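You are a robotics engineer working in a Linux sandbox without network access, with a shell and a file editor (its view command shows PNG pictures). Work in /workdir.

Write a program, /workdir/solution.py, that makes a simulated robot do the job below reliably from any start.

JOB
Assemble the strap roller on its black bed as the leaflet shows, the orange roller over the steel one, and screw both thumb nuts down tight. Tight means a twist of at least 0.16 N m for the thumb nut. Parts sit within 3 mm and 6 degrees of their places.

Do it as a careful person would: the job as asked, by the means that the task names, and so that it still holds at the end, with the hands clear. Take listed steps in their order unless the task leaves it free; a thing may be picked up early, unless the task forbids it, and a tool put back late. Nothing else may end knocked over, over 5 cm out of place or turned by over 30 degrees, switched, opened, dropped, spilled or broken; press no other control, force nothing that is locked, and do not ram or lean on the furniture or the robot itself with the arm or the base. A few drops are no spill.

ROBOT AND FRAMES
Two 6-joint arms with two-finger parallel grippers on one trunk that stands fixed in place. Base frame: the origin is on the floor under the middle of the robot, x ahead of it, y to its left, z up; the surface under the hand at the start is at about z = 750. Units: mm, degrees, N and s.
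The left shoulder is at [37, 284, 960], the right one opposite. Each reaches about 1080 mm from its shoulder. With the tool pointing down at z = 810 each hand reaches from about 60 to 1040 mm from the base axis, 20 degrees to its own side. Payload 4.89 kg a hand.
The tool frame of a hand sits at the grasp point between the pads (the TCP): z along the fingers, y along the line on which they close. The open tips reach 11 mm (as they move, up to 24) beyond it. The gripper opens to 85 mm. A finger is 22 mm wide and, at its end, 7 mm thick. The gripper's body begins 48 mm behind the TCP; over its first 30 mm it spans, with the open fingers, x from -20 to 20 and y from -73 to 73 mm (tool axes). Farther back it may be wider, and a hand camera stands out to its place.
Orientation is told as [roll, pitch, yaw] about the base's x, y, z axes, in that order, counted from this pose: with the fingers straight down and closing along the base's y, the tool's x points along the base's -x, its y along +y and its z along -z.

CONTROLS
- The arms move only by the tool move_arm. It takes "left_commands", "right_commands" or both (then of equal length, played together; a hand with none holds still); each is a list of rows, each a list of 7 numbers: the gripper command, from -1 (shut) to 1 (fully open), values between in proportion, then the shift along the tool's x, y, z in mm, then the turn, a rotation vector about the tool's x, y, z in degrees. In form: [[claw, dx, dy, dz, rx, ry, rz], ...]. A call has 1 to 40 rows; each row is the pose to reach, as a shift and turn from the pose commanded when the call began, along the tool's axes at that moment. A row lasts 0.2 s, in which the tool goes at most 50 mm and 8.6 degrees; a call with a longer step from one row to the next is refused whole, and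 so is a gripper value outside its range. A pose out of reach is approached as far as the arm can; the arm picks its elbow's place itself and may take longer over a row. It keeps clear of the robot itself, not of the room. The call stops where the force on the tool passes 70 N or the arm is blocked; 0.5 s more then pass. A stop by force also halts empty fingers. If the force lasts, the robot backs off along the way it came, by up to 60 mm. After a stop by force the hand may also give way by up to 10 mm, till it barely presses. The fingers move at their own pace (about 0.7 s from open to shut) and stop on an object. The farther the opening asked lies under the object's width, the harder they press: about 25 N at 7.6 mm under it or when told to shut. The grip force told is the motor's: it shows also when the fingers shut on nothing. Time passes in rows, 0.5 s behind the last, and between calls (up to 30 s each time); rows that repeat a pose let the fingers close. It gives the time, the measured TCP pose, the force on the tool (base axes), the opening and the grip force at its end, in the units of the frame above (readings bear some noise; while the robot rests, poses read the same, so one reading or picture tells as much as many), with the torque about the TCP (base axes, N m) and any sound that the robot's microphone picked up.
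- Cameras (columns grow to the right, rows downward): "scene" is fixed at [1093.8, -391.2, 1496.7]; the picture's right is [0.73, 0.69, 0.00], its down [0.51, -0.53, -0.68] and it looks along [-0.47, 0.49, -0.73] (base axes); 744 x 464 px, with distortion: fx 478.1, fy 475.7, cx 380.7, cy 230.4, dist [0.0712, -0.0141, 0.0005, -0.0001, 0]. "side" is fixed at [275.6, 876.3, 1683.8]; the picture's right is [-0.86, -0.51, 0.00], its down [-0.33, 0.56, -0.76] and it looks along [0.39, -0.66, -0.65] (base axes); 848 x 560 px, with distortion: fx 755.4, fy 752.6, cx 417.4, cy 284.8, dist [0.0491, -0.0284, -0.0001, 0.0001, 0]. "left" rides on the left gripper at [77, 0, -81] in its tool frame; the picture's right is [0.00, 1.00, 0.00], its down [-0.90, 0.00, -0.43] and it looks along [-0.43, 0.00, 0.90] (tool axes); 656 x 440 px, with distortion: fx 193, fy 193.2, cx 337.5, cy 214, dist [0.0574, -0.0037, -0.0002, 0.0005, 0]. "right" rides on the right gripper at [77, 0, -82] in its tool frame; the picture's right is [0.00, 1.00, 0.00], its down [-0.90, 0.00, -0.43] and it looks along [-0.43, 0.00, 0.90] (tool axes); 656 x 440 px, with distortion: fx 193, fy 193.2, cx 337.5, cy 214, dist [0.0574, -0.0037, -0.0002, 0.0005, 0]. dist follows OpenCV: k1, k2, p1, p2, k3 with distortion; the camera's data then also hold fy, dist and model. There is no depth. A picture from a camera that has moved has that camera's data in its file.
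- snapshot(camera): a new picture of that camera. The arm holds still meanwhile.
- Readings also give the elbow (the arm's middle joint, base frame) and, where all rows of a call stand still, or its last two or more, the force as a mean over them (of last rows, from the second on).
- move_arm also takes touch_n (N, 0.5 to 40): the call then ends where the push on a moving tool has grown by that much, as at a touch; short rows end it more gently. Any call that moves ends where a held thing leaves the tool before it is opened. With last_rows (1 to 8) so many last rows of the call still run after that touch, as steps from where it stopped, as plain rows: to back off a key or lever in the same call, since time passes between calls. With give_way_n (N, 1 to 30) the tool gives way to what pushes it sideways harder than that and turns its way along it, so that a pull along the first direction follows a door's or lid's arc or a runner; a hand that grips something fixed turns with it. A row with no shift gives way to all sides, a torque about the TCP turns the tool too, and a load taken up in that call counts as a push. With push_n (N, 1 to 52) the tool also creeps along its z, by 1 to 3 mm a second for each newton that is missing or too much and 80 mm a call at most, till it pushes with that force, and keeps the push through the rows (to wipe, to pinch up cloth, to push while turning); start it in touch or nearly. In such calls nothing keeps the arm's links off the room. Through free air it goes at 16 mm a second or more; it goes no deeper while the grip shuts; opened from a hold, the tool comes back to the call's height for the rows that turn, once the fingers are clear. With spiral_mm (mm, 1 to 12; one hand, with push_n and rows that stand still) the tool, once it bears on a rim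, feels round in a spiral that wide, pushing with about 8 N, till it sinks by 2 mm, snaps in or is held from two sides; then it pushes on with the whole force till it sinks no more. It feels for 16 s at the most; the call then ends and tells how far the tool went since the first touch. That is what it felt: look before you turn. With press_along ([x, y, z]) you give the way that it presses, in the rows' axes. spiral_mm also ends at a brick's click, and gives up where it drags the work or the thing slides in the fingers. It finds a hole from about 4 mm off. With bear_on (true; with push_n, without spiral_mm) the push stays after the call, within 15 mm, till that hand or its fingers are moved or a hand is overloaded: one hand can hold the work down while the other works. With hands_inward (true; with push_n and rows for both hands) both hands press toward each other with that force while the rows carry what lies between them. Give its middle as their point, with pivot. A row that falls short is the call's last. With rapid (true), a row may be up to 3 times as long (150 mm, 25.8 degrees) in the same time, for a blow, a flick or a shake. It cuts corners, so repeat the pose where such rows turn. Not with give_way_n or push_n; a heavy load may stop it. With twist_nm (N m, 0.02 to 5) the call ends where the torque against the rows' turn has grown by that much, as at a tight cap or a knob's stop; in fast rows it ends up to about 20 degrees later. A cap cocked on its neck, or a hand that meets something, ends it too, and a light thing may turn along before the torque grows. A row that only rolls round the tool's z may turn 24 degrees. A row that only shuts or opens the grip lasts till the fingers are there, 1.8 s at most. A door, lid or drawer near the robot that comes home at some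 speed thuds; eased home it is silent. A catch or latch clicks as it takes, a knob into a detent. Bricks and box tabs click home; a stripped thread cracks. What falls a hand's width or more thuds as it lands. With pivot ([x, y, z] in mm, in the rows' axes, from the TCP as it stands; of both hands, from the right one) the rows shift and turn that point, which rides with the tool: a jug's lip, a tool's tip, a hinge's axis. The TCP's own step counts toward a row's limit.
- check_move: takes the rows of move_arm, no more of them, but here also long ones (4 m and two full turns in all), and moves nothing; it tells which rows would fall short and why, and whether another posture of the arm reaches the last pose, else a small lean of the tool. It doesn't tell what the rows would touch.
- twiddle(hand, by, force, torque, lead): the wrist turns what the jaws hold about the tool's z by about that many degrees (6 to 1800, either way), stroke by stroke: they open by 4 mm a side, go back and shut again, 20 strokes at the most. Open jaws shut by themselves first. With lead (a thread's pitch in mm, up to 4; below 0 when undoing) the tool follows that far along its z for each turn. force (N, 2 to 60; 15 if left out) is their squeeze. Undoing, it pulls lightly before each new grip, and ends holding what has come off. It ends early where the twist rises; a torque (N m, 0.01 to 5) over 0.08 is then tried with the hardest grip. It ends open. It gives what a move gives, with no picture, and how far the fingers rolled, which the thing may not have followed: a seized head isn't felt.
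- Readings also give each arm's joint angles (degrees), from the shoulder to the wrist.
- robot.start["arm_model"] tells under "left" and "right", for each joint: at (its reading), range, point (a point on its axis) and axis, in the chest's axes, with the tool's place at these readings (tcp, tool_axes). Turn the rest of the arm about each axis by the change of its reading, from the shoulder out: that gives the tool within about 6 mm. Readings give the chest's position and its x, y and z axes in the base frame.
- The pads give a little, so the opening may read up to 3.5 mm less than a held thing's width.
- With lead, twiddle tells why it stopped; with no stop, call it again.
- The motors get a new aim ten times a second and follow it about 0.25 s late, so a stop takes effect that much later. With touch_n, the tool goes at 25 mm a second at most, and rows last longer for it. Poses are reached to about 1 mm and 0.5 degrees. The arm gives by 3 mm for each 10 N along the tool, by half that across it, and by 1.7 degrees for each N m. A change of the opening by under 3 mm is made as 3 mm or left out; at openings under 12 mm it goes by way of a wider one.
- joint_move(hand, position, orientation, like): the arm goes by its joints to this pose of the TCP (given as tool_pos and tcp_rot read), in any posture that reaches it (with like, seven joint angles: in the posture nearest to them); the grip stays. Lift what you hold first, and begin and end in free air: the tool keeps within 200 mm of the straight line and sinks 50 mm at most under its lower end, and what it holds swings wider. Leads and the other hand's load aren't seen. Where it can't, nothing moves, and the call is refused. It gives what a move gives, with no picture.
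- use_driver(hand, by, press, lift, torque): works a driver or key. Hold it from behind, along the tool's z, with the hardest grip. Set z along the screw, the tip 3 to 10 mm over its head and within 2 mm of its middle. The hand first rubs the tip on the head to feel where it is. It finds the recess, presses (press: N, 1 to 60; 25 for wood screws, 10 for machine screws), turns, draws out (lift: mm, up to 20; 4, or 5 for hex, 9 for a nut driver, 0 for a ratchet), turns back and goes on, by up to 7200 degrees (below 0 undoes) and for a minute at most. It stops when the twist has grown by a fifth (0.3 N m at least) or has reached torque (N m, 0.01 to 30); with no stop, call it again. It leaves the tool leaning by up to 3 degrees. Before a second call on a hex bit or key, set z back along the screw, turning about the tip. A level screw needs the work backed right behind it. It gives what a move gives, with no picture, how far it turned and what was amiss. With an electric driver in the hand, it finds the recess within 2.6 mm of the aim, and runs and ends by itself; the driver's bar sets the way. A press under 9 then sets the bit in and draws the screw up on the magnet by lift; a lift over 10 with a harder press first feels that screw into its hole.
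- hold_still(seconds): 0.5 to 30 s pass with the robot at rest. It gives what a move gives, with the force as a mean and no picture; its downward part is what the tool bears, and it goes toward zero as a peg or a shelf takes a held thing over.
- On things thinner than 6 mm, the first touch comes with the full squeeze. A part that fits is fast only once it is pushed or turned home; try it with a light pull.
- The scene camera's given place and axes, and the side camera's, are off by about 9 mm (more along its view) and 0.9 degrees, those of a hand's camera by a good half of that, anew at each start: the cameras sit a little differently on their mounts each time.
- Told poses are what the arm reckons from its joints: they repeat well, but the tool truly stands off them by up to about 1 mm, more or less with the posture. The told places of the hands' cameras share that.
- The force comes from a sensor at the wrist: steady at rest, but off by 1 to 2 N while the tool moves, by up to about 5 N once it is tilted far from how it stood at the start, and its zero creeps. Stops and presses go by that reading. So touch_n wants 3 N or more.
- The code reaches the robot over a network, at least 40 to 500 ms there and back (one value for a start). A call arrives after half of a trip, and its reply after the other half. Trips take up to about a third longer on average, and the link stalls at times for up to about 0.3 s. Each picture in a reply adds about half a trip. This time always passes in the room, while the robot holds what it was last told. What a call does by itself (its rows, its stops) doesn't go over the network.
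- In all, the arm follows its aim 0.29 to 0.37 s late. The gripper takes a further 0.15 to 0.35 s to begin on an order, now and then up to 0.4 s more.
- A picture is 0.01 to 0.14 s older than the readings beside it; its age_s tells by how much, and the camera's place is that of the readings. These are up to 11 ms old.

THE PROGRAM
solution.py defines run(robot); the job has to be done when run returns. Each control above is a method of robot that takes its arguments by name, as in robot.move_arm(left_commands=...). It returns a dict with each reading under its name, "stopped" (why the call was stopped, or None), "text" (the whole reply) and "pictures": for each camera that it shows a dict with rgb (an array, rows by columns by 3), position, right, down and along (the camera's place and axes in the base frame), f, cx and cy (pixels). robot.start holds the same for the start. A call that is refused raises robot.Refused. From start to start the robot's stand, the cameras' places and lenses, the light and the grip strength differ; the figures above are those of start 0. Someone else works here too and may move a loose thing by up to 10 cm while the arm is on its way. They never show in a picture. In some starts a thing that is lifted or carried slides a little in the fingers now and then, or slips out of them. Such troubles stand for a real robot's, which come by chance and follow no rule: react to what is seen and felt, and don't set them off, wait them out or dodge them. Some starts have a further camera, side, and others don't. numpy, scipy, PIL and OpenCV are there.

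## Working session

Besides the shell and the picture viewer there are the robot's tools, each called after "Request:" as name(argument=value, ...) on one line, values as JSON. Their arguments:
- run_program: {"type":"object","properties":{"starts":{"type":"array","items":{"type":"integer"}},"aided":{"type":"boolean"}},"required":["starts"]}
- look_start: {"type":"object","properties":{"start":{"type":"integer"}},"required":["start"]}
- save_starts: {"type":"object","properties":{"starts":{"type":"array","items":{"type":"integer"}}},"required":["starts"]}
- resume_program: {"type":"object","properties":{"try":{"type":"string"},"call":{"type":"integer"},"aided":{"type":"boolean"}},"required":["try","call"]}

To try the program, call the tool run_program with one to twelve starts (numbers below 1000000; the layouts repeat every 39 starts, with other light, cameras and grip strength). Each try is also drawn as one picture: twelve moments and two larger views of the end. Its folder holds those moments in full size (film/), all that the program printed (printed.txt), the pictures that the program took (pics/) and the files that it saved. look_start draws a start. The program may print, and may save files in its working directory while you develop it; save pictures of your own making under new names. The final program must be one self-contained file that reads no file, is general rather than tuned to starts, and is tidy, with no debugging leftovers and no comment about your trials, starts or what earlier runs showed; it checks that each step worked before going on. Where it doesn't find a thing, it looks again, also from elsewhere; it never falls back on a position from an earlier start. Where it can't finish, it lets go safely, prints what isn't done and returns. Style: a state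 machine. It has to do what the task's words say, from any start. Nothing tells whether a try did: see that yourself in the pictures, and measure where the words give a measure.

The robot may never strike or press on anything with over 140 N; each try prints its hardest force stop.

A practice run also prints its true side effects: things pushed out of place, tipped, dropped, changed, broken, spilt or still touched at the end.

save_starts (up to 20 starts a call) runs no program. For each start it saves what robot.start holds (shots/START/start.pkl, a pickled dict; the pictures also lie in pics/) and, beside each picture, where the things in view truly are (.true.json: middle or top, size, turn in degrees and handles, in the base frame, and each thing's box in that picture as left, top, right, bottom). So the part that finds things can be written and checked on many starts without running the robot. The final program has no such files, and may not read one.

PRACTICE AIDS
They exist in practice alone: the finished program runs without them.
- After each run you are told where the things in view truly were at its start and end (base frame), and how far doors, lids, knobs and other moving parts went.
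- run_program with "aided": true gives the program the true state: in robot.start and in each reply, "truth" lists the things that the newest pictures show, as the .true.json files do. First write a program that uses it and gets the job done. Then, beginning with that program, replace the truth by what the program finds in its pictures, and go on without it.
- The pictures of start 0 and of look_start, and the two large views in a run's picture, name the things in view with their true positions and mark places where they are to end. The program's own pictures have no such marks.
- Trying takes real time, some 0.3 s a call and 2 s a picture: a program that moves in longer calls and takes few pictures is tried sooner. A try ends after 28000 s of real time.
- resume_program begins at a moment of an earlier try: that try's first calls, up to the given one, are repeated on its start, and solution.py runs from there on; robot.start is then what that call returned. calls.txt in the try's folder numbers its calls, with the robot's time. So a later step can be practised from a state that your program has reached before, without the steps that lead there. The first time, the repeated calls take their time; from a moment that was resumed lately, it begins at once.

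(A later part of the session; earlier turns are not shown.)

```bash
cd /workdir && cat src/p6_*.py; cat dev/t17.py; cat dev/x2.py
```

```text
# ---------------------------------------------------------------- the workplace

SURE, LIKELY, ABSENT = 0.45, 0.35, 0.2   # levels of evidence for a pose
BED_SPREAD = np.array([8, 8, 1.0, 0.001, 0.001, 0.05])
SLIDING = np.array([3, 3, 0.15, 0.001, 0.001, 0.03])
IN_ITS_SEAT = np.array([0.4, 0.4, 0.2, 0.004, 0.004, 0.02])
IN_THE_FINGERS = np.array([0.8, 0.7, 1.5, 0.008, 0.03, 0.015])


def heading_of(place):
    return np.degrees(np.arctan2(place[1, 0], place[0, 0]))


class Room:
    """What is known of the workplace, and the ways to find out more."""

    def __init__(self, robot):
        self.hands = [Hand(robot, "left"), Hand(robot, "right")]
        self.bed, self.board = Thing(BED), Thing(BOARD)
        self.parts = [Thing(step.kind) for step in dict.fromkeys(STEPS)]
        self.things = [self.bed, self.board, *self.parts]
        self.level = TABLE_Z + BOARD_THICK

    def obstacles(self, but=None):
        return bodies(thing for thing in self.things if thing is not but)

    def unexplored(self):
        """The obstacles, and a layer over the whole workplace in which a missing part may stand."""
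        layer = Boxes([block((-400, 400), (-700, 500), (-BOARD_THICK, 75))])
        return Boxes.join([self.obstacles()] + ([] if self.board.pose is None else [layer.at(self.board.pose)]))

    def go(self, hand, goal, opening=None, obstacles=None):
        obstacles = self.obstacles() if obstacles is None else obstacles
        if hand.follow(plan_route(hand, goal, max(hand.opening, opening or 0), obstacles), opening=opening):
            raise Trouble(f"the {hand.name} hand was stopped on its way")

    def park(self, hand):
        place = pose([430, 380 * hand.side, 1100], DOWN)
        if np.linalg.norm(hand.tool[:3, 3] - place[:3, 3]) > 30:
            self.go(hand, place, obstacles=self.unexplored())

    def travel(self, hand, goal, opening=None, obstacles=None):
        self.park(self.hands[hand is self.hands[0]])
        self.go(hand, goal, opening, obstacles)

    def hand_for(self, point):
        return max(self.hands, key=lambda hand: (hand.held is not None, hand.reach(pose(point, DOWN))[0]))

    def view_of(self, hand, point, distance, heading=0.0, tilt=0.0):
        goal = vantage(hand, point, distance, heading, tilt, self.unexplored())
        if goal is None:
            raise Trouble("there is no place to look from")
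        self.travel(hand, goal, None if hand.held else FULL_OPENING, self.unexplored())
        return hand.look()

    def levelled(self, place):
        return pose([*place[:2, 3], self.level], about(Z, heading_of(place)))

    def bed_in(self, view, spots, headings):
        places = candidates(BED, [view], [], spots, [(about(Z, heading), 0 * Z) for heading in headings], 5)
        return best_pose(self.bed, places, [view], self.things, ON_A_SURFACE * [1, 1, 10, 1, 1, 1])

    def find_bed(self):
        """Looks from above at one stretch of the table after the other, until the bed shows clearly."""
        for (x, y), spread in zip(((600, 80), (600, -120), (620, 260), (520, 0)), (30, 30, 30, 180)):
            hand = self.hand_for([x, y, self.level])
            self.travel(hand, pose([x, y, self.level + 270], about(Y, -15) @ DOWN))
            spots = grid((x + 20, x + 420), (y - 300, y + 300), 4) + self.level * Z
            score, place = self.bed_in(hand.look(), spots, np.arange(-spread, spread, 3))
            if score > SURE:
                self.bed.pose = self.levelled(place)
                return
        raise Trouble("the bed is not in sight")

    def calibrate(self):
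        """Looks at the bed from all sides, and finds its pose and the cameras' mounts that agree with all views."""
        views, self.board.pose = [], self.bed.pose
        for hand in self.hands:
            matched = 0
            for heading, tilt in ((0, 25), (90, 0), (0, -8), (-90, 0), (45, 15), (-45, 15), (110, 10), (-110, 10)):
                view = self.view_of(hand, apply(self.bed.pose, [0, 0, 45]), 240, heading, tilt)
                spots = apply(self.bed.pose, grid((-24, 24), (-24, 24), 2))
                score, place = self.bed_in(view, spots, heading_of(self.bed.pose) + np.arange(-3, 4))
                if score > SURE:
                    view.fix = difference(self.bed.pose @ inverse(place) @ view.tool, view.told)
                    views.append(view)
                    matched += 1
                    fit(views, self.things, {self.bed: BED_SPREAD}, FINE[:3], calibrate=True)
                if matched == 4:
                    break
            else:
                raise Trouble(f"the {hand.name} camera does not show the bed well enough")
        self.board.pose = self.bed.pose
        fit(views, self.things, {self.bed: BED_SPREAD, self.board: BED_SPREAD}, calibrate=True)
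        return views

    def spots(self, xs, ys):
        """Places in a range of the board's frame, each on the surface that lies there: bed, board or table."""
        local = grid(xs, ys, 2.5)
        local[:, 2] = np.where(within(local, BOARD_X, BOARD_Y), 0, -BOARD_THICK)
        spots = apply(self.board.pose, local)
        spots[within(apply(inverse(self.bed.pose), spots), BED_X, BED_Y), 2] += BED_TOP
        return spots

    def at_rest(self, part, views, spots, rests):
        """The best pose, with its evidence, in which a missing part may rest flat on one of the spots."""
        known = [t for t in self.things if t.pose is not None and t.holder is None and t is not self.board]
        places = candidates(part.kind, views, known, spots, resting_turns(part.kind, rests, self.board.pose), 10)
        places = [place for place in places if part.kind.shape.body.at(place).gap(bodies(known), 1.0) > -4]
        return best_pose(part, places, views, self.things, ON_A_SURFACE)

    def at_a_slant(self, part, views, xs, ys):
        """The same at any slant and height in a range of the board's frame, where it touches something."""
        known = [t for t in self.things if t.pose is not None and t.holder is None]
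        spots = np.concatenate([grid(xs, ys, 4) + height * Z for height in range(-20, 180, 4)])
        places = SlantSearch(part.kind, views, known).climb(apply(self.board.pose, spots))
        places = [place for place in places if -5 < part.kind.shape.body.at(place).gap(bodies(known)) < 6]
        return best_pose(part, distinct(part.kind, places, 10, 4.0), views, self.things, ANY_WAY / 3)

    def locate(self, part, views, point, reach, guesses):
        """The best pose of a missing part around a point, with its evidence. Plain poses are preferred."""
        xs, ys = ((middle - reach, middle + reach) for middle in apply(inverse(self.board.pose), point)[:2])
        plain = max(self.at_rest(part, views, self.spots(xs, ys), part.kind.rests),
                    best_pose(part, guesses, views, self.things, ANY_WAY / 3), key=lambda result: result[0])
        slanting = self.at_a_slant(part, views, xs, ys)
        return slanting if slanting[0] > plain[0] + 0.05 else plain

    def find_parts(self, views):
        """Looks along the board, finds the parts on it, and refines the calibration with them."""
        scans = []
        for y in np.linspace(BOARD_Y[1] - 60, BOARD_Y[0] + 60, 5):
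            point = apply(self.board.pose, [0, y, 10])
            scans.append(self.view_of(self.hand_for(point), point, 230))
        spots = self.spots(BOARD_X, BOARD_Y)
        for part in sorted(self.parts, key=lambda part: part.kind.colour == "grey"):
            score, place = self.at_rest(part, scans, spots, part.kind.rests[:1])
            part.pose = place if score > SURE else None
        free = {part: ON_A_SURFACE for part in self.parts if part.pose is not None}
        fit(views + scans, self.things, {self.bed: BED_SPREAD / 3, self.board: BED_SPREAD / 3, **free}, calibrate=True)
        self.level = self.board.pose[2, 3]

    def track_bed(self, view):
        """Follows the bed, which is loose, in a new picture, and tells whether it shows there."""
        score, place = best_pose(self.bed, [self.levelled(self.bed.pose)], [view], self.things, SLIDING)
        for reach, step, turn in ((20, 2, 8), (120, 3, 40)):
            if score < SURE:
                spots = apply(self.levelled(self.bed.pose), grid((-reach, reach), (-reach, reach), step))
                _, place = self.bed_in(view, spots, heading_of(self.bed.pose) + np.arange(-turn, turn + 1, 2))
                if place is not None:
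                    score, place = best_pose(self.bed, [self.levelled(place)], [view], self.things, SLIDING)
        if score > SURE:
            self.bed.pose = place
        return score > SURE

    def look_for_bed(self, hand):
        """Follows the bed from higher up and from other sides."""
        point = apply(self.bed.pose, [0, 0, 45])
        if not any(self.track_bed(self.view_of(hand, point, 320, heading)) for heading in (0, 70, -70)):
            raise Trouble("the bed is not where it was")

    def confirm(self, part, view, spread=ON_A_SURFACE):
        """Refines a part's pose in a new picture; where it is no longer there, it counts as missing."""
        places = [part.pose @ pose(turn=about(Z, spin)) for spin in ((0, 10, 20) if part.kind is NUT else (0,))]
        score, place = best_pose(part, places, [view], self.things, spread)
        if score > SURE:
            part.pose = place
        else:
            part.go_missing()
        return score > SURE

    def review(self, view):
        """Loose parts that a picture should show clearly, and does not, count as missing. Tells whether any do."""
        near = [part for part in self.parts if part.pose is not None and part.step is None
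                and np.linalg.norm(part.pose[:3, 3] - view.camera[:3, 3]) < 260 and view.showing(part, self.things)[1] > 0.8]
        gone = [part for part in near if best_pose(part, [part.pose], [view], self.things, ON_A_SURFACE / 3)[0] < ABSENT]
        for part in gone:
            part.go_missing()
        return bool(gone)

    def search(self, part, guesses):
        """Looks for a missing part, first around where it was, then along the board and the table."""
        x, y, _ = np.zeros(3) if part.last_seen is None else apply(inverse(self.board.pose), part.last_seen[:3, 3])
        others = sorted(product((0, -150), range(250, -551, -160)), key=lambda c: np.hypot(c[0] - x, c[1] - y) - c[0])
        for x, y in [(np.clip(x, -200, 40), y), *others]:
            point = apply(self.board.pose, [x, y, 10])
            hand = self.hand_for(point)
            views = [self.view_of(hand, point, 250, heading) for heading in (-45, 45)]
            score, place = self.locate(part, views, point, 130, guesses)
            if score > LIKELY:
                score, place = self.look_closer(part, place, views, guesses)
            if score > SURE:
                part.pose = place
                return True
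        return False

    def look_closer(self, part, place, views, guesses):
        """Looks from near by and from several sides at where a missing part seems to be, and locates it anew."""
        point, hand = place[:3, 3], self.hand_for(place[:3, 3])
        obstacles = Boxes.join([self.unexplored(), part.kind.shape.body.at(place)])
        for heading, tilt in ((100, 10), (0, 20), (-100, 10)):
            goal = vantage(hand, point, 170, heading, tilt, obstacles)
            if goal is not None:
                self.travel(hand, goal, FULL_OPENING, obstacles)
                views = [*views, hand.look()]
        return self.locate(part, views, point, 25, guesses)

    def measure_held(self, view):
        """Finds how the part sits in the fingers, where it may have slid down or swung, and tells whether it shows."""
        part, tool = view.hand.held, view.tool
        expected, pads = part.place(tool), apply(tool, (tip_length(view.opening) - 8) * Z)
        spots = np.array([pads + x * tool[:3, 0] - z * Z for x in range(-3, 4) for z in np.arange(-4, 26.1)])
        swings = [about(tool[:3, 1], angle) for angle in range(-60, 61, 3)]
        turns = [(swing @ expected[:3, :3], swing @ (expected[:3, 3] - pads)) for swing in swings]
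        places = [inverse(tool) @ place for place in candidates(part.kind, [view], [], spots, turns, 3)]
        score, place = best_pose(part, [part.pose], [view], self.things, IN_THE_FINGERS)
        other_score, other = best_pose(part, places, [view], self.things, IN_THE_FINGERS)
        if other_score > score + (0.06 if score < SURE + 0.05 else 0.3):
            score, place = other_score, other
        if score > LIKELY:
            part.pose = place
        return score > LIKELY
exec(open('dev/t24.py').read().split("if __name__")[0])
def searches(run):
    L=open(rundir(run)+'/log.txt').read()
    for m in re.finditer(r'== search \[(.*?)\] #(\d+).*\n((?:(?!==).*\n)*)',L):
        k=re.search(r'best (\w+)',m.group(3)).group(1)
        T=re.findall(r'TRUTH '+TN[k]+r' \(([^)]*)\) (\S+) (\S+)',L[:m.end()])
        yield int(m.group(2)),k,[int(k) for k in re.findall(r'pic (\d+)',m.group(3))],[np.array(t[0].split(','),float) for t in T[-3:]]
which=[int(c) for c in sys.argv[2]]
for run in sys.argv[3:]:
  for n,k,ks,T in searches(run):
    if sys.argv[1] not in(k,'all') or len(ks)<5: continue
    d,job=job_at(run,n,'search'); rm=job.room; part=job.part
    if part.last_seen is None: continue
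    views=[view_at(job,d,ks[i]) for i in which]
    LOG.clear(); t=time.time(); sc,P=rm.locate(part,views,part.last_seen[:3,3],130,[]); t=time.time()-t
    print(run,n,k,f'{t:.1f}s',[(round(float(e),2),round(min([np.linalg.norm(p[:3,3]-x) for x in T] or [-1]))) for e,p in LOG if p is not None],apply(inverse(rm.board.pose),P[:3,3]))


# ---- injected drops
import zlib
INJECT=dict(rng=None,armed=set(),job=None)
_play=Hand.play
def play(self,tools,opening=None,**o):
    job=INJECT['job']
    if self.held and job and len(job.todo) in INJECT['armed'] and 'push_n' not in o and 'twist_nm' not in o and opening is None:
        hit=np.nonzero(INJECT['rng'].random(len(tools))<1/22)[0]
        if len(hit):
            INJECT['armed'].discard(len(job.todo))
            _play(self,tools[:hit[0]+1],None,**o)
            held,self.held=self.held,None; w=self.opening
            print('  INJECT drop',NAMES[held.kind],p6(held.place()))
            _play(self,[self.aim]*2,w+7); self.held=held
            held.go_missing(); _play(self,[self.aim]*2,None); raise Trouble('the part has left the fingers')
    return _play(self,tools,opening,**o)
Hand.play=play
def run(robot):
    import sys; sys.stdout=open('log.txt','w',buffering=1)
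    rng=INJECT['rng']=np.random.default_rng(zlib.crc32(robot.start['pictures']['left']['rgb'].tobytes()))
    first=rng.integers(0,8); n=len(STEPS)
    INJECT['armed']={n-k for k in range(n) if k>=first or rng.random()<0.15}; print('armed',sorted(INJECT['armed']))
    try: INJECT['job']=Job(Spy(robot)); INJECT['job'].run()
    except Exception: print(traceback.format_exc()[-1500:])
```

```bash
cd /workdir && cat src/p7_*.py; cat dev/trace.py; cat dev/lib.py; nproc
```

```text
# ---------------------------------------------------------------- the job

TOUCH = 5.0          # N
TIGHTENING = 0.26    # N m
SEATED = 4.5         # a part that hangs on a rim or a pin lies twice as far off its seat, or more
SPIRALS = 2          # searches by feel before the part is lifted and measured anew
PATIENCE = 20        # plans and troubles in one step before the job is given up


class Job:
    """The state machine. Each state is a method that returns the next."""

    def __init__(self, robot):
        self.robot, self.room, self.todo = robot, Room(robot), list(STEPS)
        self.part = self.transfer = None
        self.sought = set()
        self.surveyed = self.tight = False
        self.tries = self.spirals = 0

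    def run(self):
        state = self.survey
        while state and self.tries < PATIENCE + 5:
            try:
                state = state()
            except (Trouble, self.robot.Refused) as trouble:
                print(f"{self.step.name}: {trouble}")
                self.tries += 1
                state = self.recover
        print("Not done: " + ", ".join(step.name for step in dict.fromkeys(self.todo)) if self.todo else "Done.")

    @property
    def step(self):
        return (self.todo or STEPS[-1:])[0]

    @property
    def hand(self):
        return self.transfer.hand

    def cheeks(self):
        return [part for part in self.room.parts if any(part.step is CHEEK_STEPS[side] for side in self.step.slots)]

    @property
    def seat(self):
        """The step's seat, shifted by the play of the cheeks whose slots lead to it."""
        mouth = [0, -11, 37]
        shifts = [apply(cheek.pose, mouth) - apply(cheek.step.seat, mouth) for cheek in self.cheeks()] or [np.zeros(3)]
        return self.room.bed.pose @ shifted(self.step.seat, np.mean(shifts, 0) * [1, 1, 0])

    @property
    def entry(self):
        """How far above its target the part first meets something."""
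        return self.step.entry if self.transfer.to_seat else 0.0

    @property
    def height(self):
        """How far above its target the hand has the part."""
        return apply(self.hand.tool, inverse(self.transfer.grip)[:3, 3])[2] - self.transfer.target[2, 3]

    @property
    def threaded(self):
        return self.part.kind is NUT and self.transfer.to_seat

    def above_target(self, height):
        return raised(self.transfer.target @ self.transfer.grip, height)

    def offset_of(self, part):
        """How far a part is beside its seat, and how far above it."""
        offset = part.place()[:3, 3] - self.seat[:3, 3]
        return np.linalg.norm(offset[:2]), offset[2]

    def lift_for(self, part):
        """How far a part has to rise to come free: a part in or near its seat must leave its guides."""
        beside, above = self.offset_of(part)
        return max(LIFT, self.step.entry + 8 - max(above, 0)) if beside < 15 else LIFT

    def plan(self, part):
        room = self.room
        return plan_transfer(part, self.step, self.seat, room.hands, room.board.pose, room.obstacles(part), self.lift_for(part))

    def slack_at(self, tool):
        """The widest opening beyond the part's width that leaves the hand as much room as it can have."""
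        gaps = {slack: min(6.0, clearance(self.hand, tool, self.transfer.width, 0, self.room.obstacles(self.part), slack))
                for slack in (SLACK, 10.0, 16.0)}
        return max(slack for slack, gap in gaps.items() if gap >= gaps[SLACK] - 0.5)

    def reach_in(self, tool):
        """Moves the open fingers along their way in, as far as the given pose."""
        hand = self.hand
        way = [place for place in way_out(hand, tool) if apply(inverse(hand.tool), place[:3, 3])[2] > 10]
        hand.follow([*way, tool], 4.0, touch_n=TOUCH)
        if np.linalg.norm(hand.tool[:3, 3] - tool[:3, 3]) > 3:
            raise Trouble("the fingers met something on their way in")

    def accept(self):
        """Ends the step if the part was seen in its seat, and tells whether it was."""
        part, seat = self.part, self.seat
        if part.pose is None or part.kind is not self.step.kind:
            return False
        if part.kind is NUT:
            seated = self.tight and np.hypot(*self.offset_of(part)) < SEATED
        else:
            seated = mismatch(part.kind, part.pose, seat) < SEATED
            part.pose = nearest_alike(part.kind, seat, part.pose[:3, :3]) if seated else part.pose
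        if seated:
            part.hand_over(base=self.room.bed)
            part.step, self.tries, self.tight = self.todo.pop(0), 0, False
        return seated

    # The states

    def survey(self):
        self.room.find_bed()
        self.room.find_parts(self.room.calibrate())
        self.surveyed = True
        return self.choose

    def choose(self):
        """Decides what comes next: to search for a missing part, or to fetch the one that the leaflet asks for."""
        parts, step = self.room.parts, self.step
        self.transfer, self.tries = None, self.tries + 1
        if not self.todo or self.tries > PATIENCE:
            return self.finish
        for self.part in parts:
            if self.part.step is step:
                self.part.hand_over()
                self.part.step = None
            if self.part.pose is None and (self.part.kind is step.kind or self.part not in self.sought):
                return self.search
        loose = [part for part in parts if part.kind is step.kind and part.step is None]
        for self.part in sorted(loose, key=lambda part: self.offset_of(part)[0]):
            self.transfer = self.plan(self.part)
            if self.transfer:
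                return self.approach
        return self.drag

    def drag(self):
        """Draws a part that offers no useful grip into the open, with the shut fingers on its top."""
        room, part = self.room, self.part
        plan, obstacles = plan_drag(part, room.hands, room.board.pose, room.obstacles(part)), room.obstacles()
        part.go_missing()
        if plan is None:
            raise Trouble("the fingers cannot get at the part")
        hand, tool, shift = plan
        room.travel(hand, raised(tool, LIFT), 0.0, obstacles)
        if hand.follow([raised(tool, -6)], 2.5, touch_n=TOUCH):
            hand.follow([shifted(hand.aim, shift)], 3.0, push_n=7.0, press_along=hand.downward)
        hand.follow([hand.within_reach(raised(hand.aim, 50))], 12.0)
        return self.choose

    def search(self):
        due = self.part.kind is self.step.kind
        heights = [0.0, self.step.last_rim, THREAD_START, self.step.entry] if due else []
        if self.room.search(self.part, [raised(self.seat, height) for height in heights]):
            self.accept()
        elif self.part in self.sought:
            print(f"{self.step.name}: the part is nowhere to be seen")
            return self.finish
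        else:
            self.sought.add(self.part)
        return self.choose

    def approach(self):
        """Goes to the start of the way in, and makes sure from there that the part lies where it is thought to."""
        room, hand, part, transfer = self.room, self.hand, self.part, self.transfer
        tool = transfer.source @ transfer.grip
        room.travel(hand, way_out(hand, tool)[-1], transfer.width + self.slack_at(tool))
        view = hand.look()
        room.confirm(part, view)
        if room.review(view) or part.pose is None or mismatch(part.kind, part.pose, transfer.source) > 5:
            return self.choose
        part.pose = transfer.source = nearest_alike(part.kind, part.pose, transfer.source[:3, :3])
        hand.follow(way_out(hand, transfer.source @ transfer.grip)[-1:], 8.0)
        return self.make_room

    def make_room(self):
        """Where the leaflet overhangs the way in, the back of a finger eases it aside by a few millimetres."""
        hand, tool, opening = self.hand, self.transfer.source @ self.transfer.grip, self.hand.asked
        edge = LEAFLET_EDGE.at(self.room.board.pose)
        back = next(back for back in range(99) if hand.body(backed(tool, back), opening).gap(edge) > 1.5)
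        if back > 2:
            beside = backed(tool, back)
            self.reach_in(beside)
            hand.set_fingers(opening + 12)
            hand.follow([beside @ pose(6.5 * Y * np.sign(tool[:3, 1] @ self.room.board.pose[:3, 0])), beside], 2.0)
            hand.set_fingers(opening)
        return self.grasp

    def grasp(self):
        """Takes the part and lifts it. A nut that is on its stud already stays there."""
        hand, part, transfer = self.hand, self.part, self.transfer
        self.reach_in(transfer.source @ transfer.grip)
        hand.set_fingers(0.0)
        if not -3.5 < hand.opening - transfer.width < 2:
            raise Trouble("the fingers did not close on the part")
        lift, (beside, above) = self.lift_for(part), self.offset_of(part)
        part.hand_over(hand)
        part.pose[1, 3] = inverse(transfer.grip)[1, 3]
        if self.threaded and beside < 2.5 and above < THREAD_START + 3:
            transfer.grip, transfer.target = inverse(part.pose), raised(part.place(), -above)
            return self.lower
        if hand.follow([raised(hand.aim, lift)], 5.0, touch_n=15.0):
            part.hand_over()
            raise Trouble("the part is stuck")
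        return self.carry

    def carry(self):
        """Brings the part beside its target, so that the camera sees both."""
        hand, part, obstacles = self.hand, self.part, self.room.obstacles()
        body = Boxes.join([hand_body(round(hand.opening)), part.kind.shape.body.at(part.pose)])
        for higher, aside in product((16, 36, 56), (40, 20, 0)):
            above = self.above_target(self.entry + higher)
            tool = hand.within_reach(shifted(above, -aside * unit(above[:3, 0] * [1, 1, 0])))
            way = [shifted(above, share * (tool - above)[:3, 3]) for share in np.linspace(1, 0, 6)]
            gaps = [body.at(station).gap(obstacles) for station in way]
            edges = apply(part.place(tool), part.kind.shape.points[::5])
            if gaps[0] > 6 and min(gaps) > min(5, gaps[-1] - 1) and not obstacles.hides(apply(tool, hand.mount[:3, 3]), edges, 3.0).any():
                break
        self.room.travel(hand, tool)
        return self.align

    def align(self):
        """Measures the part and its target in one picture, and holds the part right above the target."""
        room, hand, part, transfer = self.room, self.hand, self.part, self.transfer
        view = hand.look()
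        if not room.measure_held(view):
            room.go(hand, shifted(hand.aim, 30 * Z + 40 * hand.inward(hand.aim)))
            view = hand.look()
            if not room.measure_held(view):
                return self.set_down
        if mismatch(part.kind, inverse(transfer.grip), part.pose) > 4:
            return self.replan
        if transfer.to_seat:
            if not room.track_bed(view):
                room.look_for_bed(hand)
                return self.replan
            fit([view], room.things, {room.bed: SLIDING / 3, **{cheek: IN_ITS_SEAT for cheek in self.cheeks()}})
            if mismatch(part.kind, self.seat, transfer.target) > 10:
                return self.replan
            transfer.target = nearest_alike(part.kind, self.seat, transfer.target[:3, :3])
        transfer.grip, self.spirals = inverse(part.pose), 0
        level = max(self.entry + 14, self.height)
        hand.follow([hand.within_reach(self.above_target(level)), self.above_target(self.entry + 4)], 10.0)
        hand.settle(self.above_target(self.entry + 4))
        return self.lower

    def replan(self):
        """Plans anew for a part that has shifted in the fingers, or for a bed that has moved."""
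        self.tries += 1
        transfer = self.plan(self.part) if self.tries <= PATIENCE else None
        if transfer is None:
            return self.set_down
        self.transfer = transfer
        return self.carry

    def lower(self):
        """Lowers the part by touch, for as long as it makes way."""
        start, bottom = self.height, THREAD_START if self.threaded else 0.0
        self.hand.follow([raised(self.hand.aim, -max(start - bottom + 4, 2.0))], 1.8, touch_n=TOUCH)
        if bottom + 2 < self.height < start - 2:
            return self.lower
        if self.transfer.to_seat and self.height > self.step.last_rim - 3:
            return self.feel
        if self.transfer.to_seat and self.height < -2.2:
            raise Trouble("the part has swung in the fingers")
        return self.run_down if self.threaded else self.release

    def feel(self):
        """Feels for the opening when the part bears on a rim, and sets the part straight again."""
        hand = self.hand
        if self.spirals == SPIRALS:
            raise Trouble("the part does not go in")
        self.spirals += 1
        hand.play([hand.aim] * 2, push_n=9.0, spiral_mm=1.0 + self.spirals, press_along=hand.downward)
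        straight = self.above_target(self.height + 1.0)
        straight[:2, 3] += (self.part.place() - self.transfer.target)[:2, 3] / 2
        hand.follow([straight], 8.0)
        return self.lower

    def run_down(self):
        """Spins the nut down to a little above its seat, in strokes as long as the wrist allows."""
        hand = self.hand
        self.part.hand_over()
        to_go = (min(self.height, THREAD_START) - 2.0) / PITCH * 360
        while True:
            stroke = 30 * (max(0.0, min(to_go, WRIST_LIMIT + hand.reach(hand.aim)[1])) // 30)
            to_go = 0.0 if hand.roll(stroke, 23.5, stroke / 360 * PITCH, twist_nm=0.12) else to_go - stroke
            hand.set_fingers(self.transfer.width + 9)
            hand.roll(30 * np.ceil((hand.reach(hand.aim)[1] - (WRIST_LIMIT if to_go >= 30 else 0)) / 30), 23.5)
            if to_go < 30:
                return self.tighten
            hand.set_fingers(0.0)

    def tighten(self):
        self.tight = self.hand.tighten(min(1800.0, 720 + max(self.height, 0.0) / PITCH * 360), TIGHTENING)
        self.part.pose = raised(self.transfer.target, max(self.height, 0.0))
        return self.release

    def release(self):
        hand = self.hand
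        self.part.hand_over()
        hand.set_fingers(self.transfer.width + min(10.0, self.slack_at(hand.tool)))
        hand.follow(way_out(hand, hand.aim), 12.0)
        return self.check

    def check(self):
        """Looks at the part that was let go; it counts as mounted only where it is seen in its seat."""
        room, part, view = self.room, self.part, self.hand.look()
        if not self.transfer.to_seat:
            room.confirm(part, view)
            return self.choose
        room.track_bed(view)
        room.confirm(part, view, ANY_WAY / 6)
        if not self.accept():
            raise Trouble("the part is not in its seat")
        fit([view], room.things, {part: IN_ITS_SEAT})
        return self.choose

    def recover(self):
        """Takes the hand out of its tight spot, and goes on from what is known."""
        if not self.surveyed:
            return self.survey if self.tries < 3 else self.finish
        if self.transfer is None:
            return self.choose
        hand = self.hand
        if hand.held:
            hand.follow([hand.within_reach(raised(hand.aim, self.lift_for(hand.held)))], 5.0, touch_n=15.0)
            return self.carry if self.tries <= PATIENCE else self.set_down
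        hand.set_fingers(max(hand.opening, self.transfer.width + SLACK))
        self.transfer = None
        hand.follow(way_out(hand, hand.aim), 12.0)
        return self.choose

    def set_down(self):
        """Puts the part on a free spot of the board, just as it hangs in the fingers."""
        room, hand, part, transfer = self.room, self.hand, self.part, self.transfer
        turn = part.place()[:3, :3]
        transfer.grip, transfer.to_seat = inverse(part.pose), False
        for spot in free_spots(room.board.pose, room.obstacles(), [hand.tool[:3, 3]]):
            transfer.target = pose(spot - (part.kind.shape.points @ turn[2]).min() * Z, turn)
            if hand.reaches(self.above_target(LIFT)):
                room.travel(hand, self.above_target(LIFT))
                break
        hand.follow([raised(hand.aim, -self.height - 10)], 2.5, touch_n=TOUCH)
        return self.release

    def finish(self):
        for hand in self.room.hands:
            self.room.park(hand)


def run(robot):
    Job(robot).run()


# ---- development tracing
import pickle, time, traceback
np.set_printoptions(precision=2, suppress=True, linewidth=200)
NAMES={CHEEK:'cheek',STEEL:'steel',RUBBER:'rubber',PAD:'pad',BRIDGE:'bridge',NUT:'nut',GUIDE:'guide',BED:'bed',BOARD:'board'}
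def p6(m): return np.r_[m[:3,3],np.degrees(rotvec(m[:3,:3]))]
def t6(t): return np.r_[t[:3],np.degrees(t[3:])]
class Spy:
    def __init__(s,robot): s.r=robot; s.start=robot.start; s.Refused=robot.Refused; s.n=0; s.pics=0; s.clock=0; s.seen=set(); s.shots=[]
    def __getattr__(s,name):
        f=getattr(s.r,name)
        def g(**kw):
            s.n+=1; r=f(**kw); s.clock=r.get('clock',s.clock)
            if name=='snapshot':
                s.pics+=1; h=kw['camera']; print(f"    #{s.n} pic {s.pics} {h}",s.last[h+'_tool_pos'],s.last[h+'_wrist_force'])
                s.shots.append({k:v for k,v in s.last.items() if k not in('pictures','text')}); pickle.dump(s.shots,open('shots.pkl','wb'))
                for t in r.get('truth') or []:
                    c=tuple(t['centre'])
                    if c not in s.seen and s.pics>15 and 'yaw' in t: print('      TRUTH',t['name'],c,t.get('yaw'),t.get('tilt'))
                    s.seen.add(c)
                return r
            s.last=r
            if name=='hold_still': return r
            h=kw.get('hand') or ('left' if 'left_commands' in kw else 'right')
            o={k:(np.round(v,2).tolist() if not isinstance(v,(str,bool)) else v) for k,v in kw.items() if not k.endswith('commands') and k!='hand'}
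            print(f"    #{s.n} t={r['clock']} {name[:4]} {h[0]} n={len(kw.get(h+'_commands',[]))} {o or ''} p={r[h+'_tool_pos']} r={r[h+'_tcp_rot']} F={r[h+'_wrist_force']} T={r[h+'_ft_torque']} o={r[h+'_opening']}", (r['stopped'] or '').split('; the commanded')[0].replace('the force on the tool changed by as much as was asked','TOUCH'))
            extra=[l for l in r['text'].split('\n') if not l.startswith(('left_','right_','clock','chest'))]
            if name!='move_arm' or 'spiral_mm' in kw or 'sound' in r['text'] or 'heard' in r['text']: print('      TEXT',' | '.join(extra)[:700])
            return r
        return g
def wrap(cls,name,after):
    f=getattr(cls,name)
    def g(self,*a,**k):
        t=time.process_time(); r=f(self,*a,**k); after(self,a,r,time.process_time()-t); return r
    g.__name__=name; setattr(cls,name,g)
_best=best_pose
def best_pose(thing,places,views,scene,spread):
    r=_best(thing,places,views,scene,spread)
    if r[1] is not None: print(f"      best {NAMES[thing.kind]} of {len(places)} ev={r[0]:.2f}",p6(r[1]),'' if thing.pose is None else f"d={t6(difference(r[1],thing.pose))}")
    else: print(f"      best {NAMES[thing.kind]} of {len(places)} none")
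    return r
_plan=plan_transfer
def plan_transfer(part,step,*a,**k):
    t=time.process_time(); r=_plan(part,step,*a,**k)
    if r: print(f"  PLAN {step.name} {r.hand.name} w{r.width} cost {r.cost:.1f} lean {lean_of(r.source@r.grip,-1):.0f} {lean_of(r.target@r.grip,-1):.0f} seat={r.to_seat} target",p6(r.target),f"{time.process_time()-t:.1f}s")
    else: print('  PLAN none',step.name)
    return r
def _cal(s,a,r,t):
    print(f'  CAL {t:.1f}s bed',p6(s.bed.pose),'board',p6(s.board.pose),[t6(h.mount_error) for h in s.hands])
    for p in s.parts:
        if p.pose is not None: print('     ',NAMES[p.kind],p6(p.pose))
wrap(Room,'calibrate',_cal); wrap(Room,'find_parts',_cal)
wrap(Hand,'settle',lambda s,a,r,t:print('      settled err',t6(difference(s.tool,a[0]))))
STATES=[n for n in 'survey choose search approach make_room grasp carry align lower feel screw release check finish tighten recover set_down run_down inspect replan drag'.split() if hasattr(Job,n)]
def freeze(job):
    rm=job.room; ix=lambda l,x: None if x is None else l.index(x); tr=job.transfer
    return dict(n=job.robot.n,hands=[{k:v for k,v in vars(h).items() if k not in('robot','held','reply')} for h in rm.hands],
        things=[dict(vars(t),kind=None,holder=ix(rm.hands,t.holder),base=ix(rm.things,t.base),step=ix(STEPS,t.step)) for t in rm.things],todo=len(job.todo),part=ix(rm.things,job.part),
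        level=rm.level,extra={k:v for k,v in vars(job).items() if isinstance(v,(bool,int,float,str))},transfer=tr and dict(vars(tr),hand=ix(rm.hands,tr.hand)))
import copy
FROZEN=[]
def state(name):
    f=getattr(Job,name)
    def g(self,*a):
        print(f"== {name} [{self.step.name if self.step else ''}] #{self.robot.n} t={self.robot.clock}")
        FROZEN.append((name,copy.deepcopy(freeze(self)))); pickle.dump(FROZEN,open('states.pkl','wb'))
        seat=self.seat if self.surveyed else None; stp=self.step
        try: r=f(self,*a)
        except Trouble as e: print('  TROUBLE',repr(e)); raise
        if name in('lower','feel','run_down','tighten'): print('      height',round(self.height,2),'off',t6(difference(self.part.place(),self.transfer.target)))
        if name=='check' and self.part.pose is not None and self.transfer.to_seat: print('      CHECK',stp.name,'off',t6(difference(nearest_alike(self.part.kind,self.part.place(),seat[:3,:3]),seat)),'seated',self.part.step is not None)
        return r
    g.__name__=name; setattr(Job,name,g)
for _n in STATES: state(_n)
def thaw(robot,fz):
    job=Job.__new__(Job); real=robot.start
    robot.start=pickle.load(open('/workdir/shots/0/start.pkl','rb')); Job.__init__(job,robot); robot.start=real; rm=job.room; robot.n=fz['n']
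    for h,d in zip(rm.hands,fz['hands']): vars(h).update(d)
    for t,d in zip(rm.things,fz['things']):
        vars(t).update(d,kind=t.kind,holder=None if d['holder'] is None else rm.hands[d['holder']],base=None if d['base'] is None else rm.bed,step=None if d['step'] is None else STEPS[d['step']])
        if t.holder: t.holder.held=t
    job.todo=STEPS[len(STEPS)-fz['todo']:] if 'todo' in fz else STEPS[fz['step'] or 0:]; job.part=None if fz['part'] is None else rm.things[fz['part']]
    rm.level=fz['level']; vars(job).update(fz['extra'])
    if fz['transfer']: job.transfer=Transfer(**dict(fz['transfer'],hand=rm.hands[fz['transfer']['hand']]))
    return job
def run(robot):
    import sys; sys.stdout=open('log.txt','w',buffering=1)
    try: Job(Spy(robot)).run()
    except Exception: print(traceback.format_exc()[-1500:])
def rundir(run):
    import glob; r,_,s=str(run).partition('_'); return glob.glob(f'/workdir/runs/{int(r):03d}_start{s or "*"}')[0]
def resumed(robot,run_no,n,name=None):
    import glob,sys; sys.stdout=open('log.txt','w',buffering=1)
    F=pickle.load(open(rundir(run_no)+'/states.pkl','rb'))
    nm,fz=[(nm,z) for nm,z in F if z['n']==n and name in(None,nm)][-1]
    spy=Spy(robot); spy.pics=16; job=thaw(spy,fz); spy.pics=16
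    for h in job.room.hands: h.read(robot.start)
    return job,nm
def go_on(job,nm):
    job.survey=lambda: getattr(job,nm)
    try: job.run()
    except Exception: print(traceback.format_exc()[-1500:])
import glob,pickle,json,time,sys
for f in sorted(glob.glob('/workdir/src/p[0-9]*.py')): exec(compile(open(f).read(),f,'exec'))
from PIL import Image
class FakeRobot:
    def __init__(s,start): s.start=start
def overlay(view,scene,crop=None,scale=3):
    im=cv2.resize(np.clip(view.image,0,255).astype(np.uint8),None,fx=scale,fy=scale,interpolation=cv2.INTER_CUBIC)
    for t in scene:
        if t.pose is None or t.holder not in (None,view.hand): continue
        idx,_=view.showing(t,scene)
        if len(idx)==0: continue
        for u in view.project(apply(t.place(view.tool),t.kind.shape.points[idx]))[0]:
            cv2.circle(im,(int(((u[0]+.5)*scale-.5)*16),int(((u[1]+.5)*scale-.5)*16)),14,(255,0,255),-1,cv2.LINE_AA,4)
    if crop: im=im[crop[1]*scale:crop[3]*scale,crop[0]*scale:crop[2]*scale]
    return np.ascontiguousarray(im[::-1,::-1])
def save(ims,name,cols=2):
    ims=list(ims)
    while len(ims)%cols: ims.append(ims[0]*0)
    Image.fromarray(np.vstack([np.hstack(ims[i:i+cols]) for i in range(0,len(ims),cols)])).save('/workdir/v/'+name+'.png')
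LAYOUT=[(CHEEK,45,150,37,0),(CHEEK,45,-132,37,-90),(STEEL,57,-235,19,0),(RUBBER,-3,-235,19,0),(PAD,-37,150,14,0),(PAD,-37,-127,14,0),(BRIDGE,-55,-245,14,0),(NUT,57,-330,8.5,15),(NUT,57,-390,8.5,15),(GUIDE,-30,-380,23.5,90)]
BEDS=[(760,155),(860,105),(760,55),(810,155),(810,105),(860,5),(810,55),(760,105)]
def bed_of(s):
    for f in glob.glob(f'/workdir/shots/{s%39}/pics/*.true.json'):
        for t in json.load(open(f))['things']:
            if t['name']=='rubber roller': return (t['centre'][0]+3,t['centre'][1]+235)
def true_scene(b):
    B=pose([b[0],b[1],774]); return [Thing(BED,B),Thing(BOARD,B)]+[Thing(k,B@pose([x,y,z],about(Z,a))) for k,x,y,z,a in LAYOUT]
NAMES={CHEEK:'cheek',STEEL:'steel',RUBBER:'rubber',PAD:'pad',BRIDGE:'bridge',NUT:'nut',GUIDE:'guide',BED:'bed',BOARD:'board'}
def load_run(run,start=None):
    """job states and pictures of a dev run"""
    d=rundir(run)
    return d,pickle.load(open(d+'/states.pkl','rb'))
def pic_of(d,n):
    f=sorted(glob.glob(f'{d}/pics/{n:03d}_*.png'))[0]; p=json.load(open(f[:-4]+'.json')); p['rgb']=np.array(Image.open(f).convert('RGB')); return f.split('_')[-1][:-4],p
exec(open('/workdir/dev/trace.py').read())
class Quiet:
    def __init__(s): s.start=None; s.n=0; s.Refused=Exception
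def pics_of(d):
    n=len(pickle.load(open(d+'/shots.pkl','rb')))
    return [f for f in sorted(glob.glob(d+'/pics/*.png')) if not f.split('/')[-1].startswith('000_')][-n:]
def pic(d,k):
    f=pics_of(d)[k-1]; p=json.load(open(f[:-4]+'.json')); p['rgb']=np.array(Image.open(f).convert('RGB')); return f.split('_')[-1][:-4],p
def job_at(run,n,name=None):
    d,F=load_run(run); fz=[z for nm,z in F if z['n']<=n and name in(None,nm)][-1]
    return d,thaw(Quiet(),copy.deepcopy(fz))
def view_at(job,d,k):
    nm,p=pic(d,k); h=job.room.hands[nm=='right']
    h.read(pickle.load(open(d+'/shots.pkl','rb'))[k-1])
    return View(h,p)
2
```

```bash
cd /workdir && (timeout 550 python3 dev/t17.py all 013 20_12 20_14 20_15 20_13 > /tmp/a1.txt 2>&1 &) ; timeout 550 python3 dev/t17.py all 013 20_16 20_17 20_18 20_19 > /tmp/a2.txt 2>&1; sleep 5; cat /tmp/a1.txt /tmp/a2.txt | grep -v '^      best'; cat dev/t24.py
```

```text
20_16 123 cheek 12.0s [(0.72, 1), (0.72, 1)] [ 38.21 119.18  37.21]
20_16 172 cheek 10.1s [(0.73, 1), (0.73, 1)] [  32.08 -115.93   37.2 ]
20_16 223 steel 11.1s [(0.4, 4), (0.56, 1)] [  43.85 -138.91   22.32]
20_16 276 rubber 6.9s [(0.19, 86), (0.76, 1)] [12.38 -1.23 80.86]
20_16 303 pad 6.4s [(0.7, 1), (0.69, 2)] [ -9.47 123.4    5.61]
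20_16 418 pad 7.5s [(0.41, 122), (0.62, 1)] [ 13.66  36.38 101.2 ]
20_17 82 cheek 14.2s [(0.74, 1), (0.73, 1)] [ 44.23 -58.97  62.5 ]
20_17 174 rubber 7.5s [(0.44, 13), (0.62, 0)] [  -2.7  -230.03   27.9 ]
20_17 228 pad 7.1s [(0.26, 123), (0.1, 67)] [ 72.79 -12.74   6.98]
20_17 255 pad 6.6s [(0.62, 1), (0.59, 1)] [ -23.88 -110.92   14.07]
20_17 281 pad 5.6s [(0.6, 1), (0.59, 1)] [ -29.19 -107.18   14.07]
20_17 327 bridge 11.6s [(0.37, 17), (0.37, 164)] [ -73.06 -246.48   11.88]
20_17 346 bridge 14.3s [(0.71, 1)] [ -55.55 -245.96   14.2 ]
20_17 392 nut 6.5s [(0.31, 20), (0.69, 1)] [  -1.13 -195.57   27.31]
20_17 485 nut 6.9s [(0.67, 1), (0.68, 2)] [  45.71 -358.04    8.59]
20_17 587 guide 5.9s [(0.66, 0), (0.66, 0)] [ -33.75 -321.37   23.52]
Traceback (most recent call last):
  File "/workdir/dev/t17.py", line 10, in <module>
    for n,k,ks,T in searches(run):
                    ~~~~~~~~^^^^^
  File "/workdir/dev/t17.py", line 3, in searches
    L=open(rundir(run)+'/log.txt').read()
           ~~~~~~^^^^^
  File "<string>", line 92, in rundir
IndexError: list index out of range
exec(open('dev/lib.py').read())
import re,io,contextlib
TN={'cheek':'slotted cheek','steel':'steel roller','rubber':'rubber roller','pad':'brass pressure pad','bridge':'bridge bar','nut':'thumb nut','guide':'strap guide'}
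def cases(runs,state,kind):
    for r in runs:
        for f in sorted(glob.glob(f'/workdir/runs/{r}_start*/log.txt')):
            L=open(f).read(); run=r+'_'+f.split('start')[1].split('/')[0]
            for m in re.finditer(r'== '+state+r' \[(.*?)\] #(\d+).*\n((?:(?!==).*\n)*)',L):
                if kind in m.group(1):
                    k=re.search(r'pic (\d+)',m.group(3))
                    if k: yield run,int(m.group(2)),int(k.group(1)),m.group(3),L[:m.end()]
LOG=[]
def best_pose(*a):
    r=_best(*a); LOG.append(r); return r
if __name__=='__main__':
  for run,n,k,txt,_ in cases(sys.argv[2:],'align',sys.argv[1]):
    if run=='020_16' and 346<n<420: continue
    d,job=job_at(run,n,'align'); v=view_at(job,d,k); part=job.part; exp=part.pose
    T=re.findall('TRUTH '+TN[NAMES[part.kind]]+r' \(([^)]*)\) (\S+) (\S+)',txt)
    LOG.clear(); ok=job.room.measure_held(v); P=part.place(v.tool)
    tr=min([(np.linalg.norm(P[:3,3]-np.array(t[0].split(','),float)),i) for i,t in enumerate(T)] or [(0,None)])[1]
    s='' if tr is None else f"err {P[:3,3]-np.array(T[tr][0].split(','),float)} tilt {lean_of(P):.0f} true {T[tr][2]}"
    print(run,n,NAMES[part.kind],ok,[round(float(l[0]),2) for l in LOG],'d',t6(difference(part.pose,exp))[[0,2,4]],s)
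```

```bash
cd /workdir && ls runs | tail -20; sleep 200; cat /tmp/a1.txt
```

```text
016_start18
017_start18
018_start1
018_start2
019_start10
019_start3
019_start4
019_start5
019_start6
019_start7
019_start8
019_start9
020_start11
020_start12
020_start13
020_start14
020_start15
020_start16
020_start17
020_start19
```

```bash
cd /workdir && (timeout 570 python3 -u dev/t17.py all 013 20_11 20_19  > /tmp/a2.txt 2>&1 &); sleep 400; cat /tmp/a1.txt /tmp/a2.txt; ps aux | grep t17 | head
```

```text
20_12 58 cheek 12.0s [(0.62, -1), (0.62, -1)] [ 45.13 150.22  37.19]
20_12 104 cheek 9.4s [(0.73, 1), (0.7, 1)] [  37.34 -123.46   37.37]
20_12 159 steel 10.2s [(0.61, 3), (0.62, 2)] [  52.54 -142.58   15.46]
20_12 209 rubber 7.1s [(0.2, 93), (0.71, 1)] [11.62  0.91 81.57]
20_12 236 pad 6.4s [(0.56, 1), (0.56, 0)] [-31.02 130.78  14.17]
20_12 280 pad 6.6s [(0.54, 1), (0.55, 1)] [-17.32 -89.58   7.07]
20_12 363 bridge 14.2s [(0.42, 78), (0.5, 45)] [ -42.87 -147.36   68.92]
20_12 383 bridge 15.7s [(0.54, 13), (0.73, 1)] [ -34.88 -149.81   24.92]
20_12 403 bridge 13.0s [(0.34, 128), (0.67, 4)] [ -30.62 -151.47   22.7 ]
20_12 422 bridge 12.3s [(0.71, 0)] [ -34.02 -150.8    24.62]
20_12 442 bridge 12.0s [(0.47, 129), (0.69, 4)] [ -30.7  -151.77   23.67]
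20_12 462 bridge 13.7s [(0.71, 1)] [ -33.78 -154.31   24.21]
20_12 482 bridge 13.3s [(0.7, 1), (0.7, 1)] [ -31.02 -178.34   12.27]
20_12 503 bridge 11.7s [(0.5, 74), (0.66, 5)] [ -28.93 -212.82   17.66]
20_12 523 bridge 12.8s [(0.73, 1), (0.66, 2)] [ -30.03 -212.43   12.47]
20_14 171 bridge 12.4s [(0.5, 123), (0.66, 1)] [ -32.93 -166.8    11.07]
20_14 191 bridge 13.3s [(0.62, 5), (0.75, 1)] [ -33.42 -167.03   11.74]
20_14 239 nut 5.1s [(0.46, 5), (0.64, 1)] [  33.02 -286.2    13.81]
20_14 272 nut 4.6s [(0.73, 1), (0.73, 2)] [ -49.24 -136.      8.71]
20_14 350 nut 4.6s [(0.69, 1), (0.69, 1)] [  57.05 -391.65    8.66]
20_14 440 guide 5.5s [(0.66, 0), (0.67, 0)] [-157.13 -140.31  -10.92]
20_15 77 cheek 8.9s [(0.73, 1), (0.74, 1)] [  34.17 -120.78   37.03]
20_15 132 steel 8.5s [(0.24, 72), (0.55, 2)] [11.45  1.48 51.93]
20_15 159 rubber 5.2s [(0.46, 9), (0.69, 0)] [  -3.13 -230.09   28.  ]
20_15 210 pad 5.0s [(0.26, 137), (0.36, 108)] [61.56 -2.56 16.86]
20_15 238 pad 5.0s [(0.7, 1), (0.63, 2)] [ -25.14 -101.52    5.55]
20_15 258 pad 5.0s [(0.65, 1), (0.62, 2)] [ -25.53 -101.4     5.74]
20_15 321 bridge 12.4s [(0.47, 73), (0.72, 2)] [ -39.46 -201.26   13.53]
20_15 341 bridge 12.9s [(0.78, 1), (0.78, 1)] [ -40.85 -201.17   14.26]
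20_15 368 bridge 13.7s [(0.38, 128), (0.68, 1)] [ -34.29 -170.94   17.84]
20_15 389 bridge 13.6s [(0.83, 0), (0.83, 1)] [ -91.05 -165.14  -17.98]
20_15 410 bridge 12.9s [(0.84, 34), (0.85, 34)] [-125.27 -165.73  -18.08]
20_15 461 nut 5.2s [(0.68, 1), (0.69, 1)] [ -50.94 -135.77    8.53]
20_15 536 nut 5.3s [(0.71, 1), (0.7, 1)] [  47.67 -158.79    8.57]
20_15 625 guide 6.0s [(0.72, 0), (0.73, 1)] [-117.19 -102.87  -10.83]
20_13 59 cheek 8.1s [(0.32, 8), (0.71, 1)] [ 9.   15.53 63.13]
20_13 128 steel 8.2s [(0.42, 3), (0.36, 113)] [  61.68 -148.77   19.12]
20_13 177 rubber 6.0s [(0.24, 52), (0.77, 1)] [11.59 -0.48 81.34]
20_13 213 pad 6.8s [(0.3, 141), (0.29, 15)] [ 74.05 -37.77   5.5 ]
20_13 241 pad 6.7s [(0.62, 1), (0.63, 1)] [ -34.73 -120.07   14.11]
20_13 285 bridge 15.5s [(0.67, 1), (0.68, 1)] [ -50.86 -226.38   14.01]
20_13 328 nut 5.7s [(0.71, 0), (0.71, 1)] [  57.43 -330.97    8.67]
20_13 476 guide 7.8s [(0.69, 0), (0.69, 0)] [ -29.72 -157.72   23.58]
20_11 59 cheek 14.8s [(0.69, 1), (0.68, 0)] [ 36.12 100.06  37.5 ]
20_11 103 cheek 14.9s [(0.71, 1), (0.72, 1)] [  44.46 -130.53   37.5 ]
20_11 153 steel 10.7s [(0.26, 19), (0.53, 1)] [  56.39 -163.58   26.49]
20_11 201 rubber 5.7s [(0.39, 12), (0.7, 1)] [  -2.16 -219.62   26.93]
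20_11 250 pad 4.8s [(0.66, -1), (0.67, -1)] [-36.62 149.83  14.12]
20_11 285 pad 4.7s [(0.17, 120), (0.26, 115)] [64.78 -3.63 12.52]
20_11 318 pad 4.5s [(0.26, 112), (0.64, 1)] [ 12.41 -40.69 102.86]
20_11 363 nut 5.0s [(0.7, 0), (0.7, 1)] [  57.28 -331.41    8.67]
20_11 474 nut 4.8s [(0.69, 1), (0.7, 1)] [ -49.79 -147.7     8.54]
20_11 577 guide 4.9s [(0.31, 6)] [-29.61   0.9   66.41]
20_19 119 rubber 5.3s [(0.32, 15), (0.67, 1)] [  -3.   -193.36   34.49]
20_19 163 pad 5.5s [(0.67, 2), (0.64, 2)] [-22.42 106.56  14.18]
20_19 203 pad 5.4s [(0.48, 121), (0.6, 4)] [ 15.    33.4  101.36]
20_19 221 pad 5.3s [(0.29, 129), (0.61, 4)] [ 15.49  33.53 101.25]
20_19 239 pad 5.1s [(0.31, 127), (0.6, 4)] [ 15.12  32.93 102.13]
20_19 305 pad 5.1s [(0.31, 112), (0.38, 97)] [59.05  9.13 23.77]
20_19 331 bridge 11.0s [(0.39, -1), (0.63, -1)] [ -54.12 -245.27   16.17]
20_19 351 bridge 11.5s [(0.76, -1)] [ -55.37 -245.36   14.46]
20_19 398 nut 5.2s [(0.42, 3), (0.7, 1)] [ -12.26 -177.27   12.43]
20_19 570 guide 5.3s [(0.7, 1), (0.7, 1)] [ -32.09 -327.05   23.9 ]
agent     6328  0.0  0.0   4320  2624 ?        S    14:23   0:00 grep t17
```

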